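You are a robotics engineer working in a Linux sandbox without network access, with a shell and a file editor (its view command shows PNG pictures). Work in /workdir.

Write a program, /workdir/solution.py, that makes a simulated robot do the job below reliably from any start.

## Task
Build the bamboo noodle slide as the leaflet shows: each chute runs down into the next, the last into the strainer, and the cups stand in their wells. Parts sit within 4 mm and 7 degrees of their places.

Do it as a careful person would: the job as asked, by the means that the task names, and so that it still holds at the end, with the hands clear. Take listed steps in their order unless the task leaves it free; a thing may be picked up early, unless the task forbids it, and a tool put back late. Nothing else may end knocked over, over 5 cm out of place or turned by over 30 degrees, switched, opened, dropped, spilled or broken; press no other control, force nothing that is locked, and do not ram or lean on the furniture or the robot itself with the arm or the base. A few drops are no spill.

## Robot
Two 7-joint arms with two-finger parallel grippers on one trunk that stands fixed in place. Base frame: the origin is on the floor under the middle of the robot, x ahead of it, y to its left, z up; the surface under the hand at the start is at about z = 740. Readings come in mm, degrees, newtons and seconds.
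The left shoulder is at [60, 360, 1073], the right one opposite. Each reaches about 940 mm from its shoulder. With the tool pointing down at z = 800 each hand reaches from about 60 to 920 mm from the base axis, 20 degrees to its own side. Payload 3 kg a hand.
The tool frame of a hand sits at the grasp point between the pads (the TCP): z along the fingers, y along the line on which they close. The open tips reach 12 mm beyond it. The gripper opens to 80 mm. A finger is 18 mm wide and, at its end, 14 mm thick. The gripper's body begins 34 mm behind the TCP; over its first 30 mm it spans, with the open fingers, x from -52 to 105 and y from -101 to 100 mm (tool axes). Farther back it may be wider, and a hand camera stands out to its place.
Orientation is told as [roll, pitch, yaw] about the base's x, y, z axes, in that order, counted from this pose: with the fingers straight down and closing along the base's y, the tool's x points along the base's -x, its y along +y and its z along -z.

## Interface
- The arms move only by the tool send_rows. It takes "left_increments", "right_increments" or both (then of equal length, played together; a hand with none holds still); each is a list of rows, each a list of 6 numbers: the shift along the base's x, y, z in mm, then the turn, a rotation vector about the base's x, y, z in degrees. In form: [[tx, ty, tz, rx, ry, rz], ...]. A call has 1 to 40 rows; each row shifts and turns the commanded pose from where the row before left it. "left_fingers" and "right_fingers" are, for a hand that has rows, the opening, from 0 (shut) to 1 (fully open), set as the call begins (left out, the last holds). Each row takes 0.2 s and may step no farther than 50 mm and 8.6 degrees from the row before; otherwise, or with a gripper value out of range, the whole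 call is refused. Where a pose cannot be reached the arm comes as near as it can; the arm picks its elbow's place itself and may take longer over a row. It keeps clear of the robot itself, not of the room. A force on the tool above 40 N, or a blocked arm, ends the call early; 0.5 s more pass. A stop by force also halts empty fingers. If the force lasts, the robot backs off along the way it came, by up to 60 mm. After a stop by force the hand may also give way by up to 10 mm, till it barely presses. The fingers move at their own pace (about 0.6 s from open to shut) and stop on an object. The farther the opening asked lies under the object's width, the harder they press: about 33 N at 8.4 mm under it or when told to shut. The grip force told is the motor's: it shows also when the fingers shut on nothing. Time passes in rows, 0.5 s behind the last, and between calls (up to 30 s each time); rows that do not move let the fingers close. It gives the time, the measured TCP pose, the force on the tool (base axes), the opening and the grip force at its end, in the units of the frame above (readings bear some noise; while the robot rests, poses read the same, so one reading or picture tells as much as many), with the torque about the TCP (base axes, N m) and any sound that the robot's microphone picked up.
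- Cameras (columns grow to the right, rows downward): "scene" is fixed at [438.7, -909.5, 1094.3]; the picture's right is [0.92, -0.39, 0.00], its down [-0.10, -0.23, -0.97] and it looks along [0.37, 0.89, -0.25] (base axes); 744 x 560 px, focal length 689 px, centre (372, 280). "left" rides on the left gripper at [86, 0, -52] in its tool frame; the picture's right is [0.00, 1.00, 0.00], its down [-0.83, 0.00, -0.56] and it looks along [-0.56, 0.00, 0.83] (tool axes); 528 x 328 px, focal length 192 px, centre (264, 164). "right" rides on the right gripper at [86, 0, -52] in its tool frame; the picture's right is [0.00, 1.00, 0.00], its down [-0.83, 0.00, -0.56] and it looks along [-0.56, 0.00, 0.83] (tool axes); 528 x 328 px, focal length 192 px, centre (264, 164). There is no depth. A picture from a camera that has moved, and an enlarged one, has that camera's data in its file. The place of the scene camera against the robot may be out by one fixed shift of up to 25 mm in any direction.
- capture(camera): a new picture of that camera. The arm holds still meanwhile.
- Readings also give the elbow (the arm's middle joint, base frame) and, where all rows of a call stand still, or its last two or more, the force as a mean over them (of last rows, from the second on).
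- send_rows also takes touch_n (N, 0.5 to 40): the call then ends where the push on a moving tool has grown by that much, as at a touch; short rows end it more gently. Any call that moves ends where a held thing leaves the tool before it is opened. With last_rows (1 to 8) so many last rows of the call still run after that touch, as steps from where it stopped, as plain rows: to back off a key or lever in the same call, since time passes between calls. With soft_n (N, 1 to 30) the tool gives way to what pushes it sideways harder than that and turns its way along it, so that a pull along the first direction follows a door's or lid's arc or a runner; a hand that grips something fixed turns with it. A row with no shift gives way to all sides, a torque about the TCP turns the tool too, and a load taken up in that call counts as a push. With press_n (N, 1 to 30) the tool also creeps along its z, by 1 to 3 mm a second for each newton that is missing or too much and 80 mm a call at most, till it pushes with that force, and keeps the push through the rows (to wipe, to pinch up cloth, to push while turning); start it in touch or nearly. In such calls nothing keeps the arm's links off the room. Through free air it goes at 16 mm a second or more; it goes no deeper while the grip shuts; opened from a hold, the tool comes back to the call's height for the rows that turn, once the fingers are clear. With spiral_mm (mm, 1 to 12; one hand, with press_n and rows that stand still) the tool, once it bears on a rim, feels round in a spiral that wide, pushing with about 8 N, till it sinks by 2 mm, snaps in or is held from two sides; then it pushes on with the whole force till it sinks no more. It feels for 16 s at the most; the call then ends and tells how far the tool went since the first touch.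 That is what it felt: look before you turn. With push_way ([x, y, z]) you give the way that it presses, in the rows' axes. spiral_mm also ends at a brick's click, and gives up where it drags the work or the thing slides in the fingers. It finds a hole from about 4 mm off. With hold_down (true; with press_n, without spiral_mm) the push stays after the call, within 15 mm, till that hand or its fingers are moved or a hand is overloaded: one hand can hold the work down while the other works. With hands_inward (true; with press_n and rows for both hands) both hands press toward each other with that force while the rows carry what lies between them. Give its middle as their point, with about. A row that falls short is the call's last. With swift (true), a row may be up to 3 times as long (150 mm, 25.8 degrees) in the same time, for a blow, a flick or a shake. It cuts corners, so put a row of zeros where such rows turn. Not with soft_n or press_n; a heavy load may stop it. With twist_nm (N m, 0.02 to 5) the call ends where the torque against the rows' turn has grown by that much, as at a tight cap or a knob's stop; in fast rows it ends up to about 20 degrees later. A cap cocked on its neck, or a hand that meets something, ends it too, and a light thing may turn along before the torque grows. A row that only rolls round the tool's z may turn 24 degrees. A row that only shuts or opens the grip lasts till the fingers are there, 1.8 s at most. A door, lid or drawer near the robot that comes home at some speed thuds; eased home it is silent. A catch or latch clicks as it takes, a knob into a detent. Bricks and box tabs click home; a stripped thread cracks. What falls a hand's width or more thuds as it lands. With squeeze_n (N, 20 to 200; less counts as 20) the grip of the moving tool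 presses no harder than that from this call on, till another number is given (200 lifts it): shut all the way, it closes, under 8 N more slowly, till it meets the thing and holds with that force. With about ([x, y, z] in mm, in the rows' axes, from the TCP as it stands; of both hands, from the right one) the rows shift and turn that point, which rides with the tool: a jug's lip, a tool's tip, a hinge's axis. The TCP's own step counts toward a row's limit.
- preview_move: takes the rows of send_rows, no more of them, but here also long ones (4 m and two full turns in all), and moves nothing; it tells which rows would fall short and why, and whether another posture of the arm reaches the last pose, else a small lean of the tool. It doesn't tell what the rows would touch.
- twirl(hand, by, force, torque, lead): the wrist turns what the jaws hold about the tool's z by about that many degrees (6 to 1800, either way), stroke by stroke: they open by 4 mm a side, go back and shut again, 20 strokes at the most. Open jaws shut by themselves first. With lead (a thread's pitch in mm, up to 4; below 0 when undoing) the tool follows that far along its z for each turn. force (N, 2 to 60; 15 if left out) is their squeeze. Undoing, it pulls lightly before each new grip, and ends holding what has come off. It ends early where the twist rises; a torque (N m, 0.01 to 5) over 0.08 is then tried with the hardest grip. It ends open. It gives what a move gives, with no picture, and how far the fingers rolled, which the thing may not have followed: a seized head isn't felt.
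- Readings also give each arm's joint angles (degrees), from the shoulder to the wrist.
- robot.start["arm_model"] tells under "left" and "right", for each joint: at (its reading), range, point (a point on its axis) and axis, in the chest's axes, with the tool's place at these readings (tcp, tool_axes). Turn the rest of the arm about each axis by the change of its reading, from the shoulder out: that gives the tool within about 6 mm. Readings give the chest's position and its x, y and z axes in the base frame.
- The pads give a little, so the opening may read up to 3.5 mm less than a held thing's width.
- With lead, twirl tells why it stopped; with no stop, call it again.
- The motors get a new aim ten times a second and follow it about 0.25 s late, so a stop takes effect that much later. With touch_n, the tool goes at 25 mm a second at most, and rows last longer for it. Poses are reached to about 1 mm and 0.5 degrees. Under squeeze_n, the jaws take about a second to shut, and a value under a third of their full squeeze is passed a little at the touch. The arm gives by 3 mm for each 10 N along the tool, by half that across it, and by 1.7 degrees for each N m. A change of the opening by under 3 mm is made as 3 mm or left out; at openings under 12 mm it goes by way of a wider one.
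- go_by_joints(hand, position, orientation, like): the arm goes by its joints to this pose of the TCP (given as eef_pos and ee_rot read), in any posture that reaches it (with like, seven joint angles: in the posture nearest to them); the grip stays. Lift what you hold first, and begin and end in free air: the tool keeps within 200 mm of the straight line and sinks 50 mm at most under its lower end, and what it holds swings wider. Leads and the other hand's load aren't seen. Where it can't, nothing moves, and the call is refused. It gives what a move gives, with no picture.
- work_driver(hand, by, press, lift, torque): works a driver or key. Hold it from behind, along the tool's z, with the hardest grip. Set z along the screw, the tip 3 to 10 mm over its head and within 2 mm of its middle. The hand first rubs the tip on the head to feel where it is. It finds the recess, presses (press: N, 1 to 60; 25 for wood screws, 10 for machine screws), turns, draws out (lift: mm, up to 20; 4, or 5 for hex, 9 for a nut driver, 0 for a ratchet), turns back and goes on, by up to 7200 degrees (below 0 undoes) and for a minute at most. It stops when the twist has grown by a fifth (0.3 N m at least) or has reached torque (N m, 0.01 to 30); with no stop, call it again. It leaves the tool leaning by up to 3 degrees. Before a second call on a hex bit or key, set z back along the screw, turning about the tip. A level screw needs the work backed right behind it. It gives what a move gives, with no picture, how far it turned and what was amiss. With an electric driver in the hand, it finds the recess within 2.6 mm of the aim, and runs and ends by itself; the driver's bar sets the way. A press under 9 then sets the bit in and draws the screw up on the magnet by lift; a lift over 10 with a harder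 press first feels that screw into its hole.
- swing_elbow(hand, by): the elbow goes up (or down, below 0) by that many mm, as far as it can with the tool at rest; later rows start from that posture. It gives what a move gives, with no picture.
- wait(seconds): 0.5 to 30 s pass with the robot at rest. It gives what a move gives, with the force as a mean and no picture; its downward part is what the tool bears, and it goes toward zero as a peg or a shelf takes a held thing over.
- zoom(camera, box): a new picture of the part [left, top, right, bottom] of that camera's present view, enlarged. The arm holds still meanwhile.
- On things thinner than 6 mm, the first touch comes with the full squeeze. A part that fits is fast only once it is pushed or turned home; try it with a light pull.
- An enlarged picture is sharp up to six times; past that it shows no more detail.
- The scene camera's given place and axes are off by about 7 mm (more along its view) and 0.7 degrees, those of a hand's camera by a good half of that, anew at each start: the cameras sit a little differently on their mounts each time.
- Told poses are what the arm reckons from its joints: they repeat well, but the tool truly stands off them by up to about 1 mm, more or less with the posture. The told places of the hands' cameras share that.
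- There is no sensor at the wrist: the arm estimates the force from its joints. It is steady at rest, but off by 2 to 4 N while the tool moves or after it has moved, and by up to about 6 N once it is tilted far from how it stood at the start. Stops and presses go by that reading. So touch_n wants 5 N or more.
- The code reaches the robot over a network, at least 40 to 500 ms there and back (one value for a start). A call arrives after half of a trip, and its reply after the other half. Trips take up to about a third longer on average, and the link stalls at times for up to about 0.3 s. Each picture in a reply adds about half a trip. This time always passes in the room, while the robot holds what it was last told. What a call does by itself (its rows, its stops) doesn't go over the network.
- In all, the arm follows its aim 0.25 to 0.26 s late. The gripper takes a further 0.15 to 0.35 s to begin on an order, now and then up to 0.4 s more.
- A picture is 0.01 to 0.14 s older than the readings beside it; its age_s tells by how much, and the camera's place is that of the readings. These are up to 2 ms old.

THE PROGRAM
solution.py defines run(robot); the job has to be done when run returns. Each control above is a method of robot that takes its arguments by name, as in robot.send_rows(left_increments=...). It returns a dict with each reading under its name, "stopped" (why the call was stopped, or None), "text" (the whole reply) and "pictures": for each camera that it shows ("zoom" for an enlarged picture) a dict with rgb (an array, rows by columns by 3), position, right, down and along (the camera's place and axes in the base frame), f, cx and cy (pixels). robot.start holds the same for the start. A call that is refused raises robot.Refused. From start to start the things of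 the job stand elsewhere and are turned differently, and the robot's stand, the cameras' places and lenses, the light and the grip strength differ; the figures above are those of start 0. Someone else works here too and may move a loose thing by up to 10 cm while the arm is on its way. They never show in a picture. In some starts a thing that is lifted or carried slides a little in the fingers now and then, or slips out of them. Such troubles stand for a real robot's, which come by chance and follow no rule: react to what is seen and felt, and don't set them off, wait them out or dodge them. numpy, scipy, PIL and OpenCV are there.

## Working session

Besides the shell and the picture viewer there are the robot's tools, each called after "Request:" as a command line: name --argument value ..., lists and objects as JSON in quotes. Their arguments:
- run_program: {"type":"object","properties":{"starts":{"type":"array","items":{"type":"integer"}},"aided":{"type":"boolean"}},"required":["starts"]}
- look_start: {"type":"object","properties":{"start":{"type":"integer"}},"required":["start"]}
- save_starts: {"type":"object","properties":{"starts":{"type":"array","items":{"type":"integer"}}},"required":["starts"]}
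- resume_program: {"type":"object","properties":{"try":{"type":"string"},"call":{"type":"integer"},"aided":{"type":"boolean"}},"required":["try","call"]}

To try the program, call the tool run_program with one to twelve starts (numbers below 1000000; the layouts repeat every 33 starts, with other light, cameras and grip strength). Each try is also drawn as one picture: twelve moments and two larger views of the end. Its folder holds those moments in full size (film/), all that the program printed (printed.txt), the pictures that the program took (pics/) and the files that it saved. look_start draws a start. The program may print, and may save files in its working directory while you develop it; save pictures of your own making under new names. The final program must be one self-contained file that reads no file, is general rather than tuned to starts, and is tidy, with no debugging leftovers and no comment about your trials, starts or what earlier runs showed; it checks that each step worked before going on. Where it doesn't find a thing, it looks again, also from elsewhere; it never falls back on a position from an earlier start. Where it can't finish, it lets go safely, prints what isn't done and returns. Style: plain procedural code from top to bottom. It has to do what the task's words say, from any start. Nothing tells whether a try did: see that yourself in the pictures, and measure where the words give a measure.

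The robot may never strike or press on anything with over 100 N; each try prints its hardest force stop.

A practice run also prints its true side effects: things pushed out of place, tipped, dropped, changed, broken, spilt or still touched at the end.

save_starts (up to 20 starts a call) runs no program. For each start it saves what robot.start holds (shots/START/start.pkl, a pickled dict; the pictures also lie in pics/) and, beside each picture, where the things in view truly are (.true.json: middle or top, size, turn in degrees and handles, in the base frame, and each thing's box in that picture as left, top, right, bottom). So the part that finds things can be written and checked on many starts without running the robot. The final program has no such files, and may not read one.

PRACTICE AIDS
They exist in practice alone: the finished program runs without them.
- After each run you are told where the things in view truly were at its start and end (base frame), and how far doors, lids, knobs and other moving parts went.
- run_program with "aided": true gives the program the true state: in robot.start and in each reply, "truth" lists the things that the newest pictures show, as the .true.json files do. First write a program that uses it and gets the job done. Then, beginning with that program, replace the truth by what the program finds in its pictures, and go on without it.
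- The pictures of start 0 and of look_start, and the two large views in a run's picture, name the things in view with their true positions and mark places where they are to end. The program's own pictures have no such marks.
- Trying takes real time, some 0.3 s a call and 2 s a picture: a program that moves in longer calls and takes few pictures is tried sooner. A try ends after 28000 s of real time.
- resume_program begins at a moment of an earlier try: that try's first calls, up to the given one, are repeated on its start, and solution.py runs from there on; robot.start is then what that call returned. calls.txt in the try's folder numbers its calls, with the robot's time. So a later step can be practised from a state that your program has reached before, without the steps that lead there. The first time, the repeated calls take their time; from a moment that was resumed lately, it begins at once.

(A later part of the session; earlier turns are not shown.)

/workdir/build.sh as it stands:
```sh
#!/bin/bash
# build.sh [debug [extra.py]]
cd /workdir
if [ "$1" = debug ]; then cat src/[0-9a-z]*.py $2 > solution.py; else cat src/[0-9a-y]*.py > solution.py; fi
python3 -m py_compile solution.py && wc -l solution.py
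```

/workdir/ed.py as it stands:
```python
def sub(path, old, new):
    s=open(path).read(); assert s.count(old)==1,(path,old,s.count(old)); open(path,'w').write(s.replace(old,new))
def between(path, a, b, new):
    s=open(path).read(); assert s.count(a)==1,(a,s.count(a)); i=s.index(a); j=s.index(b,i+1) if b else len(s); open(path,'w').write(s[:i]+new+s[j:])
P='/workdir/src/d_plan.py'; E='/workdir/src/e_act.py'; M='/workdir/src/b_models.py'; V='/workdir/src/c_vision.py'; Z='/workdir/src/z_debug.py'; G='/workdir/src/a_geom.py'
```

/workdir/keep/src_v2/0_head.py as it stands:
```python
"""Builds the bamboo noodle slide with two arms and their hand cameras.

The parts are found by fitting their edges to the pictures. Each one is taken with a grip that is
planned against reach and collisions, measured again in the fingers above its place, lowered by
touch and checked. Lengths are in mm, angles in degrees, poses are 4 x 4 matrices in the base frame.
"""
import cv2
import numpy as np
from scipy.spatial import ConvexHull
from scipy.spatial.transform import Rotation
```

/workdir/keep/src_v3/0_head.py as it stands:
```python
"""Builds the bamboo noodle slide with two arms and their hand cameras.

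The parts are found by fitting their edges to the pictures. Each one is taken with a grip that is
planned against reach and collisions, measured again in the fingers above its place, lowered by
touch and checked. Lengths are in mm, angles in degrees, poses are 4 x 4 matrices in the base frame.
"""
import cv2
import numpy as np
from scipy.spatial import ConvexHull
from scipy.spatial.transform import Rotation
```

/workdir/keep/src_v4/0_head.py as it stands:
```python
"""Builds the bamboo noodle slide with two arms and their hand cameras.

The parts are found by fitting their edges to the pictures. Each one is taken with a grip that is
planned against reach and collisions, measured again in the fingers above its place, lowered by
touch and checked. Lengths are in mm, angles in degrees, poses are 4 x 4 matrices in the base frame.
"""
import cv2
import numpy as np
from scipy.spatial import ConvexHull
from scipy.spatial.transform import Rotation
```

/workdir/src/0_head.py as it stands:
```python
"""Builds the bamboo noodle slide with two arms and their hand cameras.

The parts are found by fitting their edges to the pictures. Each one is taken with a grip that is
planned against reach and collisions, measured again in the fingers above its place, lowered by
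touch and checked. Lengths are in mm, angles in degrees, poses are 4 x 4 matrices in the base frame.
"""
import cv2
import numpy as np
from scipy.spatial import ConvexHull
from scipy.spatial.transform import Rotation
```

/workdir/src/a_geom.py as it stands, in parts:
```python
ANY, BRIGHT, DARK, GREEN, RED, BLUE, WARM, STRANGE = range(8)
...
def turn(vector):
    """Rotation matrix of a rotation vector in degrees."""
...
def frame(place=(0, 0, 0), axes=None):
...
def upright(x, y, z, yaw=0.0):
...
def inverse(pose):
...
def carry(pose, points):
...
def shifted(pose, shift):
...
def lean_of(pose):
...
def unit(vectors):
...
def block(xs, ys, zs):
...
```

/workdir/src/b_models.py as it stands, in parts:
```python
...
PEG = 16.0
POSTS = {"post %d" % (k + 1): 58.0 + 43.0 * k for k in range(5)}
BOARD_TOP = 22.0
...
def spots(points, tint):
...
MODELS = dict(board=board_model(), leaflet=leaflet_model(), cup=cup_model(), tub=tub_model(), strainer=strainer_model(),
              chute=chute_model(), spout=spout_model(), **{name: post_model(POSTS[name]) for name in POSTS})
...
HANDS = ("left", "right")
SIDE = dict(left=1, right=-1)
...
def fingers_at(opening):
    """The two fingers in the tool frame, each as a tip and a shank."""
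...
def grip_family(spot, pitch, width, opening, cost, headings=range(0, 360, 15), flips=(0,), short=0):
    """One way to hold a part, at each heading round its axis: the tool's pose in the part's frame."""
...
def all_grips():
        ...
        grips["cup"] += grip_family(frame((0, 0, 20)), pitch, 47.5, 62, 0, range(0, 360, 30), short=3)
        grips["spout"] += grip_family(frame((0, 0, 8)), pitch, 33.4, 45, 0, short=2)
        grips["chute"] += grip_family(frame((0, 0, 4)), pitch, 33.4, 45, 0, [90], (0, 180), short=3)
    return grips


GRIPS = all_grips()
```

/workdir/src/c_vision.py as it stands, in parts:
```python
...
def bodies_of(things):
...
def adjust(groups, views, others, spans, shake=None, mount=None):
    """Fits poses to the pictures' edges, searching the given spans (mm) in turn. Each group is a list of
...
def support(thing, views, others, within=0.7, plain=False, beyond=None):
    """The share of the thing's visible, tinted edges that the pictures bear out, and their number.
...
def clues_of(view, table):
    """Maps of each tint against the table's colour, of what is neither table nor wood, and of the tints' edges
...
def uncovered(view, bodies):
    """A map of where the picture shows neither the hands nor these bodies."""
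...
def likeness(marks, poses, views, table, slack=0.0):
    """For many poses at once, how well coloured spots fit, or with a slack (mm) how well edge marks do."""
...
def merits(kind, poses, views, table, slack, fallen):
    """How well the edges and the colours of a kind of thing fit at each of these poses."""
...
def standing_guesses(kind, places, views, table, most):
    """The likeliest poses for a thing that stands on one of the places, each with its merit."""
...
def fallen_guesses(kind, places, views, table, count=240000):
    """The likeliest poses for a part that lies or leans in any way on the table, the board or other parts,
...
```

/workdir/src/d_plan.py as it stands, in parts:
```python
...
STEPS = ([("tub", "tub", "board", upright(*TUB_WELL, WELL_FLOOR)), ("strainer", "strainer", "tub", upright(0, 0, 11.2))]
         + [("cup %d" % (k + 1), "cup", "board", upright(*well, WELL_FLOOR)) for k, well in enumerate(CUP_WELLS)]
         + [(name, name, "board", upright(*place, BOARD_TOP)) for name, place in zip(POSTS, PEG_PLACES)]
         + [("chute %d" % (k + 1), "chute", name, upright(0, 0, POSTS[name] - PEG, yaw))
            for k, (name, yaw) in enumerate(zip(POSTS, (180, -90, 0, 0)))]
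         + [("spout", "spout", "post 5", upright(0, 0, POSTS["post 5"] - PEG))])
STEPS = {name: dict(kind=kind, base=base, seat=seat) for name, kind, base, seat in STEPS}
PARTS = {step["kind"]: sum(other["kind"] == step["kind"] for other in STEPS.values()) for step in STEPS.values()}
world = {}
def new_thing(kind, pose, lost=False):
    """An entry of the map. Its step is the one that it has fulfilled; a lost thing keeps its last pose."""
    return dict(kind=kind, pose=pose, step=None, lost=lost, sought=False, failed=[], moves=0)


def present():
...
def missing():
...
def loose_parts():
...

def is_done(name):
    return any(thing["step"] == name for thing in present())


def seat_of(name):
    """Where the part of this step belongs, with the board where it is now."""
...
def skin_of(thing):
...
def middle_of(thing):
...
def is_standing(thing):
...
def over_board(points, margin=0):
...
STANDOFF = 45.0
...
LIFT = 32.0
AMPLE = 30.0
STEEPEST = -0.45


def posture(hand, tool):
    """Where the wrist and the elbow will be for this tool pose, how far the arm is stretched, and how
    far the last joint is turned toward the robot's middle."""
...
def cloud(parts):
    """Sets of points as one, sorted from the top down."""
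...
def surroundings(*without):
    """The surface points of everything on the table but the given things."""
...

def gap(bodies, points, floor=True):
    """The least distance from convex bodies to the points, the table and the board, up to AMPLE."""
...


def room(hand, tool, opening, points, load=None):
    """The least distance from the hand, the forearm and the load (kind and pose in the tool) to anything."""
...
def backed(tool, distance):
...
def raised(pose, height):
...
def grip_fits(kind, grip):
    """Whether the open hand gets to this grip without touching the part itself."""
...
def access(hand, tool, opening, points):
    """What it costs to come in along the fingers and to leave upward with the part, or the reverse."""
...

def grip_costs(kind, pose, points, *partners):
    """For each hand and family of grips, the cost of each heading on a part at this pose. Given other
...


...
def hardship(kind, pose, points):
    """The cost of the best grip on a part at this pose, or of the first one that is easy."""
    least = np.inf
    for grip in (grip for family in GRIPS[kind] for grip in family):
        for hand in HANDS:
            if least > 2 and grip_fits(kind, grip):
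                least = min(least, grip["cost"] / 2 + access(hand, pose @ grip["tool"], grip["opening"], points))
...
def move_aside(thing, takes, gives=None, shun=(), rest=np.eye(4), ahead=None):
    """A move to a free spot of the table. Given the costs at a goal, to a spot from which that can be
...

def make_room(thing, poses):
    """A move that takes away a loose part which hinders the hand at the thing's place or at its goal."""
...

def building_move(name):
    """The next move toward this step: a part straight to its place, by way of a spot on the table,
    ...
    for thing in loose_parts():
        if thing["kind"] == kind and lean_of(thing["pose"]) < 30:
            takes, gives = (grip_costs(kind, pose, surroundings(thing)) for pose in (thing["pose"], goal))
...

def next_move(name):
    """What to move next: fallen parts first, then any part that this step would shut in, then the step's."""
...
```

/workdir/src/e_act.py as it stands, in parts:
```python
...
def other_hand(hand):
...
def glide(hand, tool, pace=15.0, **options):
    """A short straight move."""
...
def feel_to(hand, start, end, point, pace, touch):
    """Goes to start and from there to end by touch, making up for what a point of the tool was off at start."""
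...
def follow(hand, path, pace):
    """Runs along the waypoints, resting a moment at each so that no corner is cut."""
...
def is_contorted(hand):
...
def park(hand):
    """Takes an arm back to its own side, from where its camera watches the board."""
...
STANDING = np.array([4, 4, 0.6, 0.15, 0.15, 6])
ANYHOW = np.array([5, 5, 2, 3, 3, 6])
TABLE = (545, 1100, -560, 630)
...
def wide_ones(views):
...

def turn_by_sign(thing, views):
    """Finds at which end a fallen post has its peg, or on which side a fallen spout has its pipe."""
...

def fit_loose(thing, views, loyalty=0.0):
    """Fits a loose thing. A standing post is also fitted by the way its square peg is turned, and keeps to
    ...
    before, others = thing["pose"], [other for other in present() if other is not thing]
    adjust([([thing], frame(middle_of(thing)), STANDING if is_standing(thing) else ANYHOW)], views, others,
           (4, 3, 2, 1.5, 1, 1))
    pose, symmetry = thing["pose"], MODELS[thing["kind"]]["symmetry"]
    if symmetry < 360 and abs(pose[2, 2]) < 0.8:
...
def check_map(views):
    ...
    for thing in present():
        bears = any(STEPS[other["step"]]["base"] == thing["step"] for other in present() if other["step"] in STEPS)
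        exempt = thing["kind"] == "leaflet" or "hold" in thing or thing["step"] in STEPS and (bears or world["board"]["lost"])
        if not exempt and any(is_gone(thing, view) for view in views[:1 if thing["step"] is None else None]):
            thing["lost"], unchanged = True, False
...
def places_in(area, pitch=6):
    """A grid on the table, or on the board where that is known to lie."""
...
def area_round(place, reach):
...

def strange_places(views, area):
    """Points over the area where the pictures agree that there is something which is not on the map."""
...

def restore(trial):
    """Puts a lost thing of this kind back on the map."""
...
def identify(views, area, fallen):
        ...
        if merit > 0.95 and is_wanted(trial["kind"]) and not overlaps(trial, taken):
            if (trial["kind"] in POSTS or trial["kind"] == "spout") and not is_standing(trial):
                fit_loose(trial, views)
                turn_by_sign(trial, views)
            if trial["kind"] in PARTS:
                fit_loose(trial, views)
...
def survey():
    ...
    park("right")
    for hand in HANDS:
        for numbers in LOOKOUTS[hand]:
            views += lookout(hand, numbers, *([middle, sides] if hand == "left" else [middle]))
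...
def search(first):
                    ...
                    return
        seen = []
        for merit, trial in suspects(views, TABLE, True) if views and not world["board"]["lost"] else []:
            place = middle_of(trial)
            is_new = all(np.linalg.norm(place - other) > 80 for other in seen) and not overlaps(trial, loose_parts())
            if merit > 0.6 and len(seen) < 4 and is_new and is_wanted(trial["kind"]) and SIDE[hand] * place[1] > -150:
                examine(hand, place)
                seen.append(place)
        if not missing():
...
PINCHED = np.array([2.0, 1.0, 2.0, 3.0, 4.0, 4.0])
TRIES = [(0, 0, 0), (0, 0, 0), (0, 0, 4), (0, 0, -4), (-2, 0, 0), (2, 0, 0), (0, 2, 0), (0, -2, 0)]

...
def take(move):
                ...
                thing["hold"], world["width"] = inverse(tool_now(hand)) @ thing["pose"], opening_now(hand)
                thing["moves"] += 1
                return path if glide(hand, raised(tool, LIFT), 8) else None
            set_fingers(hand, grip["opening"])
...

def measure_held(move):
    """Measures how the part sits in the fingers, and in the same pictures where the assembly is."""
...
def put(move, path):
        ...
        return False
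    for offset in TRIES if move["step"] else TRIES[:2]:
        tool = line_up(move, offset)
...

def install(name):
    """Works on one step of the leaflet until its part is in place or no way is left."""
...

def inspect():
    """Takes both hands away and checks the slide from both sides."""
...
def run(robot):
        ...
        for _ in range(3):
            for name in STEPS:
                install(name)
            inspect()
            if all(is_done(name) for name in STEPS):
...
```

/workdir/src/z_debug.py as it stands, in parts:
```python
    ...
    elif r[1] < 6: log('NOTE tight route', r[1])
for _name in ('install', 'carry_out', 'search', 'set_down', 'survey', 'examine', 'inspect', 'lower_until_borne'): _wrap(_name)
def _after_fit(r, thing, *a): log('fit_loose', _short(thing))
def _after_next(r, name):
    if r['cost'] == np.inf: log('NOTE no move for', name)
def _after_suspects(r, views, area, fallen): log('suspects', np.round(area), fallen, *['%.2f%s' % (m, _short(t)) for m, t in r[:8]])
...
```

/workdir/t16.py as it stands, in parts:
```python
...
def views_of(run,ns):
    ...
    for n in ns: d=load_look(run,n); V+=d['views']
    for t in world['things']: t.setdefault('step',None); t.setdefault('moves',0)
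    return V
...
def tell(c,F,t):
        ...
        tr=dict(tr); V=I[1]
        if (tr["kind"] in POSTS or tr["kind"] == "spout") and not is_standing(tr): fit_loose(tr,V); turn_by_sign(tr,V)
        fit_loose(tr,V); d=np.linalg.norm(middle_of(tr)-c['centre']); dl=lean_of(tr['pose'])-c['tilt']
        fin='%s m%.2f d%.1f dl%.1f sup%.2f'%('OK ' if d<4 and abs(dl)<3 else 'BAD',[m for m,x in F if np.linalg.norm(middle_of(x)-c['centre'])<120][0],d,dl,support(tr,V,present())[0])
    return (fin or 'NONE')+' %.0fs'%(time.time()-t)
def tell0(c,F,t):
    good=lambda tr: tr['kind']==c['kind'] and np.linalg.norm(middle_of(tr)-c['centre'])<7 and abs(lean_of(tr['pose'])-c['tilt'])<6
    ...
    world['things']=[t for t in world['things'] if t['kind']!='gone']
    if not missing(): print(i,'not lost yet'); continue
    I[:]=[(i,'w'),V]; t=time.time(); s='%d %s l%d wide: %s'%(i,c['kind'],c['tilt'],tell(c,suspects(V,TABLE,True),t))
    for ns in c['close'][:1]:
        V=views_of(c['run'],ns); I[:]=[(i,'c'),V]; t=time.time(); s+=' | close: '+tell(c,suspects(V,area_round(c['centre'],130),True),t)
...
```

View /tmp/m.png

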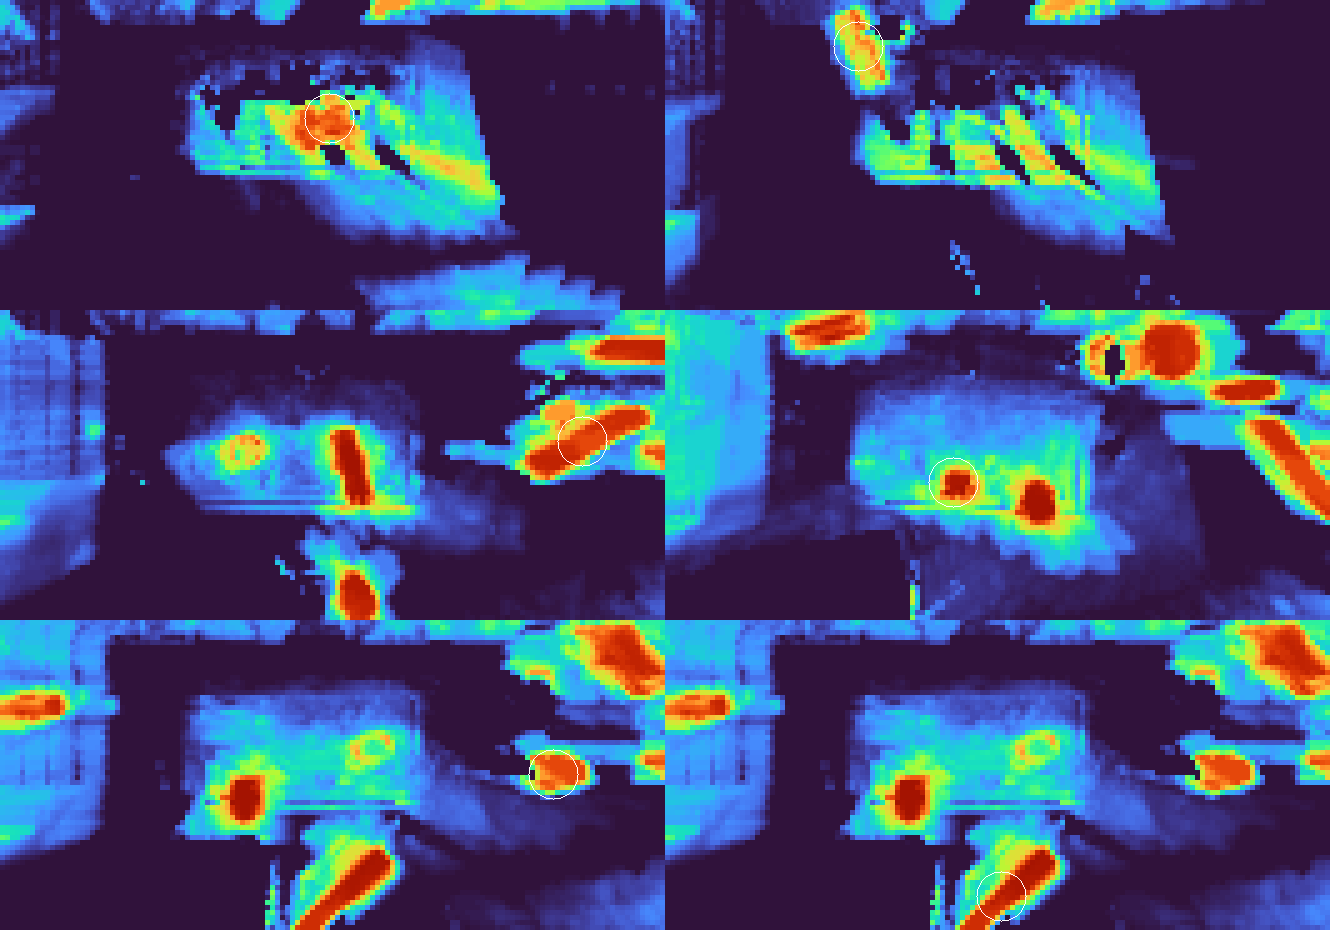

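```bash
cd /workdir; cat > /tmp/e1.py <<'EOF'
from ed import *
between(E,'def strange_places(','def restore(','''def strangeness(views, area):
    """Points over the area, and how well the pictures agree that something is there which is not on the map.
    What the map explains is blanked out of these pictures for the searches that follow."""
    for view in views:
        clues_of(view, world["table"])["free"] = uncovered(view, bodies_of(present())[1:])
    places = np.vstack([places_in(area, 9) + (0, 0, height) for height in (12, 30, 48, 70)])
    poses = np.tile(np.eye(4), (len(places), 1, 1))
    poses[:, :3, 3] = places
    return places, likeness(spots(block((-4, 4), (-4, 4), [0]), STRANGE), poses, views, world["table"])


def next_lead(views, hand, seen):
    """The place on this hand's side that is most worth a close look, apart from those seen, or None."""
    places, scores = strangeness(views, TABLE)
    open_ = (scores > 0.6) & (SIDE[hand] * places[:, 1] > -150) & (cdist(places, seen + [(0, 0, 0)]).min(1) > 90)
    best = np.argsort(-scores * open_)[:min(open_.sum(), 2500)]
    places, weights = places[best], (scores[best] - 0.55) ** 2
    if len(places) < 5:
        return None
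    apart, away = cdist(places, places), cdist(places, [middle_of(thing) for thing in missing()]).min(1)
    heart = ((apart < 30) @ weights * np.exp(-away / 300)).argmax()
    return np.average(places, 0, weights * (apart[heart] < 100) * (apart < 30)[apart[heart] < 45].any(0))


def suspects(views, area, fallen):
    """Poses in the area that lost things may have, standing or also fallen, each with its merit, the best first."""
    wides, table, found = wide_ones(views), world["table"], []
    places, scores = strangeness(wides, area)
    strange = places[(scores > max(0.5, scores.max(initial=0) - 0.2)) & fallen]
    for kind in sorted({thing["kind"] for thing in missing()} - {"board"}):
        places = places_in(area, 6 if kind in PARTS else 16)
        standing = standing_guesses(kind, places, wides, table, 2 * PARTS.get(kind, 1) + 4)
        lying = fallen_guesses(kind, strange, wides, table) if len(strange) and kind in PARTS else []
        for k, (pose, score) in enumerate(standing + lying):
            trial, stands = new_thing(kind, pose), k < len(standing)
            if score > 0.4:
                leeway = STANDING * (2, 2, 0.1, 0.1, 0.1, 1) if stands else 2 * ANYHOW
                adjust([([trial], frame(middle_of(trial)), leeway)], wides, present(),
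                       (3, 2, 1.5, 1.5) if stands else (6, 5, 4, 3, 3, 2, 2, 1.5, 1.5))
                score = merits(kind, trial["pose"][None], wides, table, 1, True)[0] - 0.6 if fallen else score
                share, count = support(trial, wides, present(), 1.0 if kind in PARTS else 1.5)
                if not overlaps(trial, present()):
                    found.append((score + share * count / (count + 30) + POSTS.get(kind, 0) / 1500, trial))
    return sorted(found, key=lambda entry: -entry[0])


''')
between(E,'''        seen = []
        for merit, trial in suspects(''','''        if not missing():
            return
        park(hand)''','''        seen = []
        while views and missing() and not world["board"]["lost"] and len(seen) < 3 + len(missing()):
            seen.append(next_lead(views, hand, seen))
            if seen[-1] is None:
                break
            examine(hand, seen[-1])
''')
sub('/workdir/src/0_head.py','from scipy.spatial import ConvexHull\n','from scipy.spatial import ConvexHull\nfrom scipy.spatial.distance import cdist\n')
s=open('t16.py').read()
s=s.replace("tell(c,suspects(V,TABLE,True),t))","lead(c,V)+tell(c,suspects(V,area_round(c['centre']+(15,-15,0),130),True),t))")
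s=s.replace("def tell0(","""def lead(c,V):
    seen=[]
    for k in range(6):
        p=next_lead(wide_ones(V),'left' if c['centre'][1]>0 else 'right',seen)
        if p is None: break
        if np.linalg.norm(p-c['centre'])<100: return 'lead#%d %.0f '%(k,np.linalg.norm(p-c['centre']))
        seen.append(p)
    return 'NOLEAD '
def tell0(""")
open('t16.py','w').write(s)
EOF
./py /tmp/e1.py && (python3 t16.py $(seq 0 18) > /tmp/a.txt 2>&1 & python3 t16.py $(seq 19 37) > /tmp/b.txt 2>&1; wait); cat /tmp/a.txt /tmp/b.txt
```

```text
0 chute l83 wide: lead#0 6 OK  m1.21 d1.8 dl0.5 sup0.58 7s | close: OK  m1.31 d2.2 dl-0.1 sup0.64 5s
1 spout l90 wide: lead#0 9 OK  m1.37 d1.4 dl-0.3 sup0.73 7s | close: OK  m1.43 d0.7 dl0.2 sup0.74 6s
2 post 2 l90 wide: lead#0 12 OK  m1.50 d1.7 dl-0.3 sup0.75 7s | close: OK  m1.66 d0.7 dl-0.6 sup0.92 6s
3 chute l83 wide: lead#0 11 BAD m1.08 d9.1 dl0.6 sup0.65 6s | close: OK  m1.36 d0.3 dl0.3 sup0.64 5s
4 post 4 l90 wide: lead#0 49 OK  m1.34 d2.2 dl-0.1 sup0.80 7s | close: OK  m1.57 d1.3 dl-0.8 sup0.85 5s
5 chute l83 wide: lead#0 10 OK  m1.15 d1.3 dl-1.2 sup0.55 6s | close: OK  m1.29 d0.8 dl0.2 sup0.57 5s
6 post 2 l90 wide: lead#0 14 OK  m1.46 d1.7 dl-0.7 sup0.78 7s | close: OK  m1.45 d1.7 dl-0.2 sup0.84 5s
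7 post 3 l90 wide: lead#0 11 OK  m1.28 d0.9 dl0.5 sup0.56 7s | close: OK  m1.47 d1.0 dl-0.4 sup0.79 6s
8 chute l17 wide: lead#0 26 OK  m0.99 d1.8 dl-1.9 sup0.66 6s
9 chute l12 wide: lead#0 29 BAD m0.65 d10.8 dl40.5 sup0.39 7s | close: OK  m1.38 d1.2 dl0.0 sup0.93 5s
10 spout l34 wide: lead#0 9 BAD m1.01 d5.2 dl0.5 sup0.58 7s | close: OK  m1.27 d2.5 dl-0.3 sup0.76 12s
11 strainer l42 wide: lead#0 13 OK  m1.57 d0.4 dl0.5 sup0.99 3s
12 post 5 l90 wide: lead#0 11 OK  m1.36 d0.7 dl-1.0 sup0.66 8s | close: OK  m1.49 d0.7 dl-0.6 sup0.92 6s
13 post 5 l90 wide: lead#0 15 OK  m1.60 d0.6 dl-0.3 sup0.88 8s | close: OK  m1.58 d1.2 dl-0.5 sup0.94 6s
14 chute l83 wide: lead#0 10 OK  m1.16 d0.5 dl-0.1 sup0.64 7s | close: OK  m1.26 d0.6 dl-0.0 sup0.63 6s
15 chute l29 wide: lead#0 7 OK  m1.34 d0.6 dl0.6 sup0.75 7s
16 chute l83 wide: lead#0 13 OK  m1.06 d1.1 dl0.2 sup0.63 7s | close: OK  m1.29 d0.8 dl0.4 sup0.63 6s
17 post 3 l90 wide: lead#2 17 OK  m1.32 d3.9 dl-1.0 sup0.78 13s
18 chute l83 wide: lead#1 25 OK  m1.03 d1.3 dl-0.2 sup0.39 14s
19 chute l83 wide: lead#0 8 OK  m1.16 d0.4 dl-0.0 sup0.56 13s
20 cup l83 wide: lead#1 10 OK  m1.23 d1.4 dl-0.4 sup0.61 9s
21 post 5 l90 wide: lead#2 55 BAD m1.17 d6.1 dl-3.7 sup0.55 12s
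22 spout l90 wide: lead#1 14 OK  m1.05 d2.1 dl0.3 sup0.43 13s
23 post 5 l90 wide: lead#1 49 OK  m1.22 d2.9 dl0.1 sup0.64 12s
24 chute l66 wide: lead#0 9 OK  m1.18 d0.8 dl-0.6 sup0.64 12s
25 spout l54 wide: lead#2 19 OK  m1.25 d0.7 dl-0.5 sup0.78 14s
26 cup l83 wide: lead#0 13 OK  m1.23 d0.4 dl0.4 sup0.76 10s
27 post 2 l90 wide: lead#2 13 BAD m1.23 d2.8 dl-6.1 sup0.58 12s
28 post 5 l90 wide: lead#4 52 OK  m1.29 d1.7 dl-0.2 sup0.68 12s
29 spout l67 wide: lead#0 13 OK  m1.18 d1.5 dl-0.7 sup0.50 16s
30 strainer l9 wide: lead#0 5 OK  m1.71 d0.3 dl0.4 sup0.85 10s
31 cup l83 wide: lead#1 14 OK  m1.10 d1.4 dl-0.2 sup0.64 11s
32 post 2 l90 wide: lead#2 20 OK  m1.20 d1.7 dl-1.3 sup0.69 13s
33 chute l83 wide: lead#1 10 OK  m1.21 d0.3 dl0.0 sup0.59 14s
34 chute l83 wide: lead#0 9 OK  m1.18 d0.4 dl-0.1 sup0.60 14s
35 post 2 l90 wide: lead#3 18 BAD m0.93 d2.9 dl-5.0 sup0.57 13s
36 post 5 l90 wide: lead#0 66 OK  m1.45 d1.5 dl0.1 sup0.69 15s
37 spout l91 wide: lead#0 12 OK  m1.19 d0.6 dl-0.7 sup0.50 16s
```

```bash
cd /workdir; cat t5.py; cat > /tmp/e1.py <<'EOF'
from ed import *
# ---- sign inside fit_loose
between(E,'def turn_by_sign(','def fit_loose(','''def turn_by_sign(thing, views, loyalty):
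    """Finds on which side the spout has its pipe, or at which end a fallen post has its peg."""
    height, others = POSTS.get(thing["kind"], PEG) - PEG, [other for other in present() if other is not thing]
    turns, beyond = [upright(0, 0, 0, yaw) for yaw in range(0, 360, 5)], (0, 27)
    if height:
        ends = (np.eye(4), frame((0, 0, height), turn((180, 0, 0))))
        turns, beyond = [end @ upright(0, 0, 0, yaw) for end in ends for yaw in range(0, 90, 15)], (2, height + 1)

    def evidence(motion):
        trial = dict(thing, pose=thing["pose"] @ motion)
        share, count = support(trial, views, others, 1.2, True, beyond)
        sunk = skin_of(trial)[:, 2].min() < skin_of(thing)[:, 2].min() - 5
        return (share - 0.35) * count + 160 * loyalty * (motion is turns[0]) - 100 * sunk

    thing["pose"] = thing["pose"] @ max(turns, key=evidence)


''')
sub(E,'''    adjust([([thing], frame(middle_of(thing)), STANDING if is_standing(thing) else ANYHOW)], views, others,
           (4, 3, 2, 1.5, 1, 1))
    pose, symmetry''','''    group = [thing], frame(middle_of(thing)), STANDING if is_standing(thing) else ANYHOW
    adjust([group], views, others, (4, 3, 2, 1.5, 1, 1))
    if thing["kind"] == "spout" or thing["kind"] in POSTS and lean_of(before) > 30 and not loyalty:
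        turn_by_sign(thing, views, loyalty)
        adjust([group], views, others, (3, 2, 1.5, 1, 1))
    pose, symmetry''')
sub(E,'''            if (trial["kind"] in POSTS or trial["kind"] == "spout") and not is_standing(trial):
                fit_loose(trial, views)
                turn_by_sign(trial, views)
''','')
sub(E,'''    for kind in sorted({thing["kind"] for thing in missing()} - {"board"}):
''','''    for kind in sorted({thing["kind"] for thing in missing() if fallen or thing["moves"] + thing["tries"] < 2} - {"board"}):
''')
sub(E,'''    """Poses in the area that lost things may have, standing or also fallen, each with its merit, the best first."""''',
'''    """Poses in the area that lost things may have, each with its merit, the best first. A thing that has been
    handled is only sought when fallen poses are sought too."""''')
sub(P,'failed=[], moves=0)','failed=[], tries=0, moves=0)')
# ---- pinned
sub(P,'def grip_costs(','''def is_pinned(kind, pose, points):
    """Whether something is over the part, so that it cannot be lifted from this pose or lowered into it."""
    points = points[np.linalg.norm(points - carry(pose, MODELS[kind]["middle"]), axis=1) < MODELS[kind]["radius"] + LIFT]
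    distances = [np.min([(carry(inverse(raised(pose, height)), points) @ body["planes"][:, :3].T + body["planes"][:, 3]).max(1)
                         for body in MODELS[kind]["solids"]], axis=0) for height in (0, 12, 22, LIFT)]
    return bool(((distances[0] > 0) & (np.min(distances, axis=0) < -4)).any())


def grip_costs(''')
sub(P,'''    for hand in HANDS:
        for row, family in enumerate(GRIPS[kind]):''','''    for hand in () if is_pinned(kind, pose, points) else HANDS:
        for row, family in enumerate(GRIPS[kind]):''')
sub(P,'''    for grip in (grip for family in GRIPS[kind] for grip in family):
        for hand in HANDS:
            if least > 2 and grip_fits(kind, grip):''','''    for grip in () if is_pinned(kind, pose, points) else (grip for family in GRIPS[kind] for grip in family):
        for hand in HANDS:
            if least > 2 and (pose @ grip["tool"])[2, 2] < STEEPEST and grip_fits(kind, grip):''')
sub(P,'def is_done(name):','''def borne_by(thing):
    return [other for other in present() if other["step"] in STEPS and STEPS[other["step"]]["base"] == thing["step"]]


def is_done(name):''')
sub(E,'''        bears = any(STEPS[other["step"]]["base"] == thing["step"] for other in present() if other["step"] in STEPS)
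        exempt = thing["kind"] == "leaflet" or "hold" in thing or thing["step"] in STEPS and (bears or world["board"]["lost"])
''','''        covered = thing["step"] in STEPS and (borne_by(thing) or world["board"]["lost"])
        exempt = covered or thing["kind"] == "leaflet" or "hold" in thing
''')
between(P,'def make_room(','def building_move(','''def make_room(thing, poses, depth=2):
    """A move that takes away a part which hinders the hand at the thing's place or at its goal.
    What is built is only taken off where nothing else helps."""
    places = [pose[:2, 3] for pose in poses]

    def distance(other):
        return min(np.linalg.norm(middle_of(other)[:2] - place) for place in places) - 2 * MODELS[other["kind"]]["radius"]

    def hardship_without(others):
        return sum(hardship(thing["kind"], pose, surroundings(thing, *others)) for pose in poses)

    loose = sorted((other for other in loose_parts() if other is not thing and distance(other) < 220), key=distance)
    built = [other for name in STEPS for other in present() if other["step"] == name and other is not thing]
    gone = loose[::-1] if hardship_without(loose) < np.inf else built + loose[::-1]
    now, least = hardship_without([]), hardship_without(gone)
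    for other in list(gone) if least + 2 < now else []:
        fewer = [rest for rest in gone if rest is not other]
        stays_borne = not any(other is borne for rest in fewer for borne in borne_by(rest))
        if stays_borne and hardship_without(fewer) < min(now - 1.5, least + (10 if other["step"] else 2.5)):
            gone = fewer
    for other in gone[::-1] if least + 2 < now else []:
        if not borne_by(other) and other["moves"] < 4 and other["tries"] < TRIES_A_PART:
            move = move_aside(other, grip_costs(other["kind"], other["pose"], surroundings(other)), shun=places)
            move = make_room(other, [other["pose"]], depth - 1) if move["cost"] == np.inf and depth else move
            if move["cost"] < np.inf:
                return move
    return dict(cost=np.inf)


def sweep_move(thing):
    """For a part that lies against the board's edge: a sweep away from it with the open fingers astride the part."""
    points, best, local = surroundings(thing), dict(cost=np.inf), carry(inverse(world["board"]["pose"]), middle_of(thing))
    away = unit(world["board"]["pose"][:3, :2] @ (local[:2] - np.clip(local[:2], (-190, -98.5), (190, 98.5))))
    swept = [(shifted(thing["pose"], SWEEP * away), body) for body in MODELS[thing["kind"]]["solids"]]
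    if over_board(skin_of(thing), 25).any() and gap(swept, points, False) > 5:
        for grip in (grip for family in GRIPS[thing["kind"]] for grip in family if grip["width"] > 30):
            tool = thing["pose"] @ grip["tool"]
            if tool[2, 2] < -0.9 and abs(tool[:3, 1] @ away) > 0.7 and grip_fits(thing["kind"], grip):
                tips = np.vstack([carry(tool, body["corners"]) for body in fingers_at(grip["opening"])])
                tool = raised(tool, max(0, world["table"] + BOARD_TOP + 3 - tips[:, 2].min()))
                for hand in HANDS:
                    cost = sum(access(hand, shifted(tool, way * away), grip["opening"], points) for way in (0, SWEEP))
                    cost += np.linalg.norm(tool[:3, 3] - middle_of(thing)) / 10
                    if cost < best["cost"]:
                        best = dict(cost=cost, hand=hand, thing=thing, sweep=SWEEP * away, step=None, goal=swept[0][0],
                                    grip=dict(grip, tool=inverse(thing["pose"]) @ tool))
    return best


def tidy_move(thing):
    """The next move toward standing a fallen or stray part on the open table: at once, by way of laying it
    down turned or on its side, or first sweeping it free or making room."""
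    kind = thing["kind"]
    takes = grip_costs(kind, thing["pose"], surroundings(thing))
    move = move_aside(thing, takes)
    if move["cost"] > 9 and MODELS[kind]["rests"] and lean_of(thing["pose"]) > 30:
        standing = {hand: [np.array([grip["cost"] / 2 if grip["tool"][2, 2] < -0.55 else np.inf for grip in family])
                           for family in GRIPS[kind]] for hand in HANDS}
        for rest in MODELS[kind]["rests"][:2]:
            detour = move_aside(thing, takes, standing, rest=rest) if abs(rest[2, 2]) < 0.5 else move
            if detour["cost"] + 2 * thing["moves"] < move["cost"]:
                move = detour
    move = move if move["cost"] < np.inf or is_standing(thing) else sweep_move(thing)
    return move if move["cost"] < np.inf else make_room(thing, [thing["pose"]])


''')
sub(P,'''        if thing["kind"] == kind and lean_of(thing["pose"]) < 30:''','''        if thing["kind"] == kind and lean_of(thing["pose"]) < 30 and thing["tries"] < TRIES_A_PART:''')
between(P,'def next_move(name):','# -----','''def rescue_move(name, spared):
    """A move that takes away a loose part which this step would shut in."""
    fixed = fixed_points()
    ahead = cloud([fixed, carry(seat_of(name), MODELS[STEPS[name]["kind"]]["skin"])])
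    for thing in loose_parts():
        if thing is not spared and thing["moves"] < 4 and thing["tries"] < TRIES_A_PART:
            then = hardship(thing["kind"], thing["pose"], ahead)
            if then > 5 and hardship(thing["kind"], thing["pose"], fixed) + 1.5 < then:
                move = move_aside(thing, grip_costs(thing["kind"], thing["pose"], surroundings(thing)), ahead=ahead)
                move = move if move["cost"] < np.inf else make_room(thing, [thing["pose"]])
                if move["cost"] < np.inf:
                    return move
    return None


def next_move():
    """What to move next: parts that have fallen or are shut in, then for the first step that is still open
    any part that it would shut in, then its own part."""
    for thing in loose_parts():
        is_handy = is_standing(thing) and hardship(thing["kind"], thing["pose"], fixed_points()) < np.inf
        move = dict(cost=np.inf) if is_handy or thing["tries"] >= TRIES_A_PART else tidy_move(thing)
        if move["cost"] < np.inf:
            return move
    for name, step in STEPS.items():
        move = building_move(name) if is_done(step["base"]) and not is_done(name) else dict(cost=np.inf)
        if move["cost"] < np.inf:
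            return move["step"] and rescue_move(name, move["thing"]) or move
    return None


''')
sub(P,'def gap(bodies','''def fixed_points():
    return surroundings(*loose_parts(), *missing())


def gap(bodies''')
sub(P,'STEEPEST = -0.45\n','STEEPEST = -0.45\nSWEEP = 34.0\nTRIES_A_PART = 12\nTRIES_IN_ALL = 70\n')
sub(M,'''        grips["spout"] += grip_family(frame((0, 0, 8)), pitch, 33.4, 45, 0, short=2)
''','''        grips["spout"] += grip_family(frame((0, 0, 8)), pitch, 33.4, 45, 0, short=2)
        grips["spout"] += grip_family(frame((0, 0, 46)), pitch, 51.8, 63, 0, short=7)
''')
# ---- acting
sub(E,'''                thing["moves"] += 1
''','''                thing.update(step=None, moves=thing["moves"] + 1)
''')
sub(E,'def measure_held(','''def sweep(move):
    """Sets the open fingers astride the part and rolls or slides it clear."""
    hand, thing = move["hand"], move["thing"]
    if approach(move):
        tool = thing["pose"] @ move["grip"]["tool"]
        if feel_to(hand, backed(tool, STANDOFF - 12), tool, (0, 0, 0), 5, 9):
            glide(hand, shifted(tool, move["sweep"]), 3, touch_n=8)
        glide(hand, backed(world["aims"][hand], STANDOFF), 6)
        thing.update(pose=move["goal"], moves=thing["moves"] + 1, lost=True)


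def measure_held(''')
between(E,'def install(name):','def inspect(','''def build():
    """Makes move after move, looking for whatever gets lost on the way, until none is left to make."""
    while sum(thing["tries"] for thing in world["things"]) < TRIES_IN_ALL:
        if world["doubt"] or any(not thing["sought"] for thing in missing()):
            search(world["hand"])
            for thing in missing():
                thing["sought"] = True
        move = None if world["board"]["lost"] else next_move()
        if move is None:
            return
        world["hand"] = move["hand"]
        move["thing"]["tries"] += 1
        park(other_hand(move["hand"]))
        if is_contorted(move["hand"]):
            park(move["hand"])
        if "sweep" in move:
            sweep(move)
        else:
            carry_out(move)


''')
sub(E,'''            for name in STEPS:
                install(name)
''','''            build()
''')
sub(E,'TRIES = [(0','NUDGES = [(0'); sub(E,'TRIES if move["step"] else TRIES[:2]','NUDGES if move["step"] else NUDGES[:2]')
sub(Z,"('install', 'carry_out',","('sweep', 'carry_out',")
sub(Z,'''def _after_next(r, name):
    if r['cost'] == np.inf: log('NOTE no move for', name)''','''def _after_next(r):
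    todo = [n for n in STEPS if not is_done(n)]
    if r is None and todo: log('NOTE no move for', todo)
    if world['reading']['time'] > 2400: raise RuntimeError('sim time cap')''')
s=open('t16.py').read()
s=s.replace("""        if (tr["kind"] in POSTS or tr["kind"] == "spout") and not is_standing(tr): fit_loose(tr,V); turn_by_sign(tr,V)\n""","").replace("t.setdefault('moves',0)","t.setdefault('moves',0); t.setdefault('tries',0)")
open('t16.py','w').write(s)
EOF
./py /tmp/e1.py && ./build.sh debug
```

```text
from lib import *
LEAF={1:(1008,-246,-3),2:(1002,-248,-2),4:(887,-231,-2),5:(973,-354,10),6:(1000,-280,1),7:(985,-313,-3),8:(984,-274,-8),9:(898,-290,-3),10:(950,-301,1),11:(915,-272,0),12:(927,-322,9),14:(916,-331,2)}
def setup(s):
    T=[new_thing(t['kind'],t['pose']) for t in true_things(s)]
    far=max(t['pose'][0,3] for t in T if t['kind']=='chute')
    x,y,w=LEAF.get(s,(max(far+65,925),-300,0)); T.append(new_thing('leaflet',upright(x,y,740,w)))
    world.update(things=T,table=740.,board=[t for t in T if t['kind']=='board'][0],shoulders={h:np.array([60,360*SIDE[h],1073.]) for h in HANDS})
    world['board']['step']='board'
def simulate(event=None,limit=4):
    out=[]; at=dict(PARKING); n=0
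    for name,st in STEPS.items():
        if event: event(name,out)
        for k in range(16):
            if is_done(name): break
            m=next_move(name) if is_done(st['base']) else dict(cost=np.inf)
            if m['cost']==np.inf: out.append(name+' FAIL'); break
            th,h,g=m['thing'],m['hand'],m['grip']; o=other_hand(h)
            if at[o] is not PARKING[o] and route(o,at[o],PARKING[o],60,surroundings(),None)[0] is None: out.append('NOPARK')
            at[o]=PARKING[o]
            so=backed(th['pose']@g['tool'],STANDOFF)
            ov=[raised(backed(so, back), rise) for rise in (max(90,990-so[2,3]),90, 60, 130, 180) for back in (0, 40)]
            ov=[tool for tool in ov if strain(h, tool) < np.inf and room(h, tool, 70, surroundings()) > 8][:1]
            P=[at[h]]+ov+[so]; ms=[route(h,a,b,g['opening'],surroundings(),None)[1] for a,b in zip(P,P[1:])]
            ms.append(route(h,raised(th['pose']@g['tool'],LIFT),raised(m["goal"]@g["tool"],LIFT),g['width'],surroundings(th),(th['kind'],inverse(g['tool'])))[1])
            lean=np.degrees(np.arccos(min(1,-g['tool'][2,2])))
            if m['cost']>limit or min(ms)<6 or not ov or (not m['step'] and (th['kind']!=st['kind'] or not is_standing(th))):
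                out.append('%s%s %s %.1f w%d l%d%s%s'%(name,'' if m['step'] else '[%s%s>%d,%d%s]'%(th['kind'],'' if is_standing(th) else '~',*m['goal'][:2,3],'~'*int(lean_of(m['goal'])>30)),h[0],m['cost'],g['width'],lean,' M%s'%ms if min(ms)<6 else '','' if ov else ' NOOV'))
            if min(ms)==0: th['failed'].append((h,g)); continue
            at[h]=backed(m['goal']@g['tool'],STANDOFF); n+=1
            th['pose']=m['goal']; th['moves']+=1; th['step']=m['step']
        else: out.append(name+' FAIL16')
    return n,out
if __name__=='__main__':
  for s in map(int,sys.argv[1:]):
    setup(s); t0=time.time(); n,out=simulate()
    print(s,'%ds %dmv'%(time.time()-t0,n),'; '.join(out),flush=True)
1980 solution.py
```

```bash
cd /workdir && ls && wc -l src/*.py && cat build.sh
```

```text
__pycache__
brief.py
build.sh
cases.pkl
cases.py
ed.py
ex
geo_x.npy
geofit.py
keep
lay.py
lib.py
montage.py
pics
pmodels.py
py
runs
shots
showlog.py
solution.py
src
start0
story.py
t1.py
t10.py
t11.py
t12.py
t13.py
t14.py
t15.py
t16.py
t2.py
t3.py
t4.py
t5.py
t6.py
t7.py
t8.py
t9.py
tri.py
tries.py
    12 src/0_head.py
   126 src/a_geom.py
   229 src/b_models.py
   312 src/c_vision.py
   499 src/d_plan.py
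   709 src/e_act.py
    93 src/z_debug.py
  1980 total
#!/bin/bash
# build.sh [debug [extra.py]]
cd /workdir
if [ "$1" = debug ]; then cat src/[0-9a-z]*.py $2 > solution.py; else cat src/[0-9a-y]*.py > solution.py; fi
python3 -m py_compile solution.py && wc -l solution.py
```

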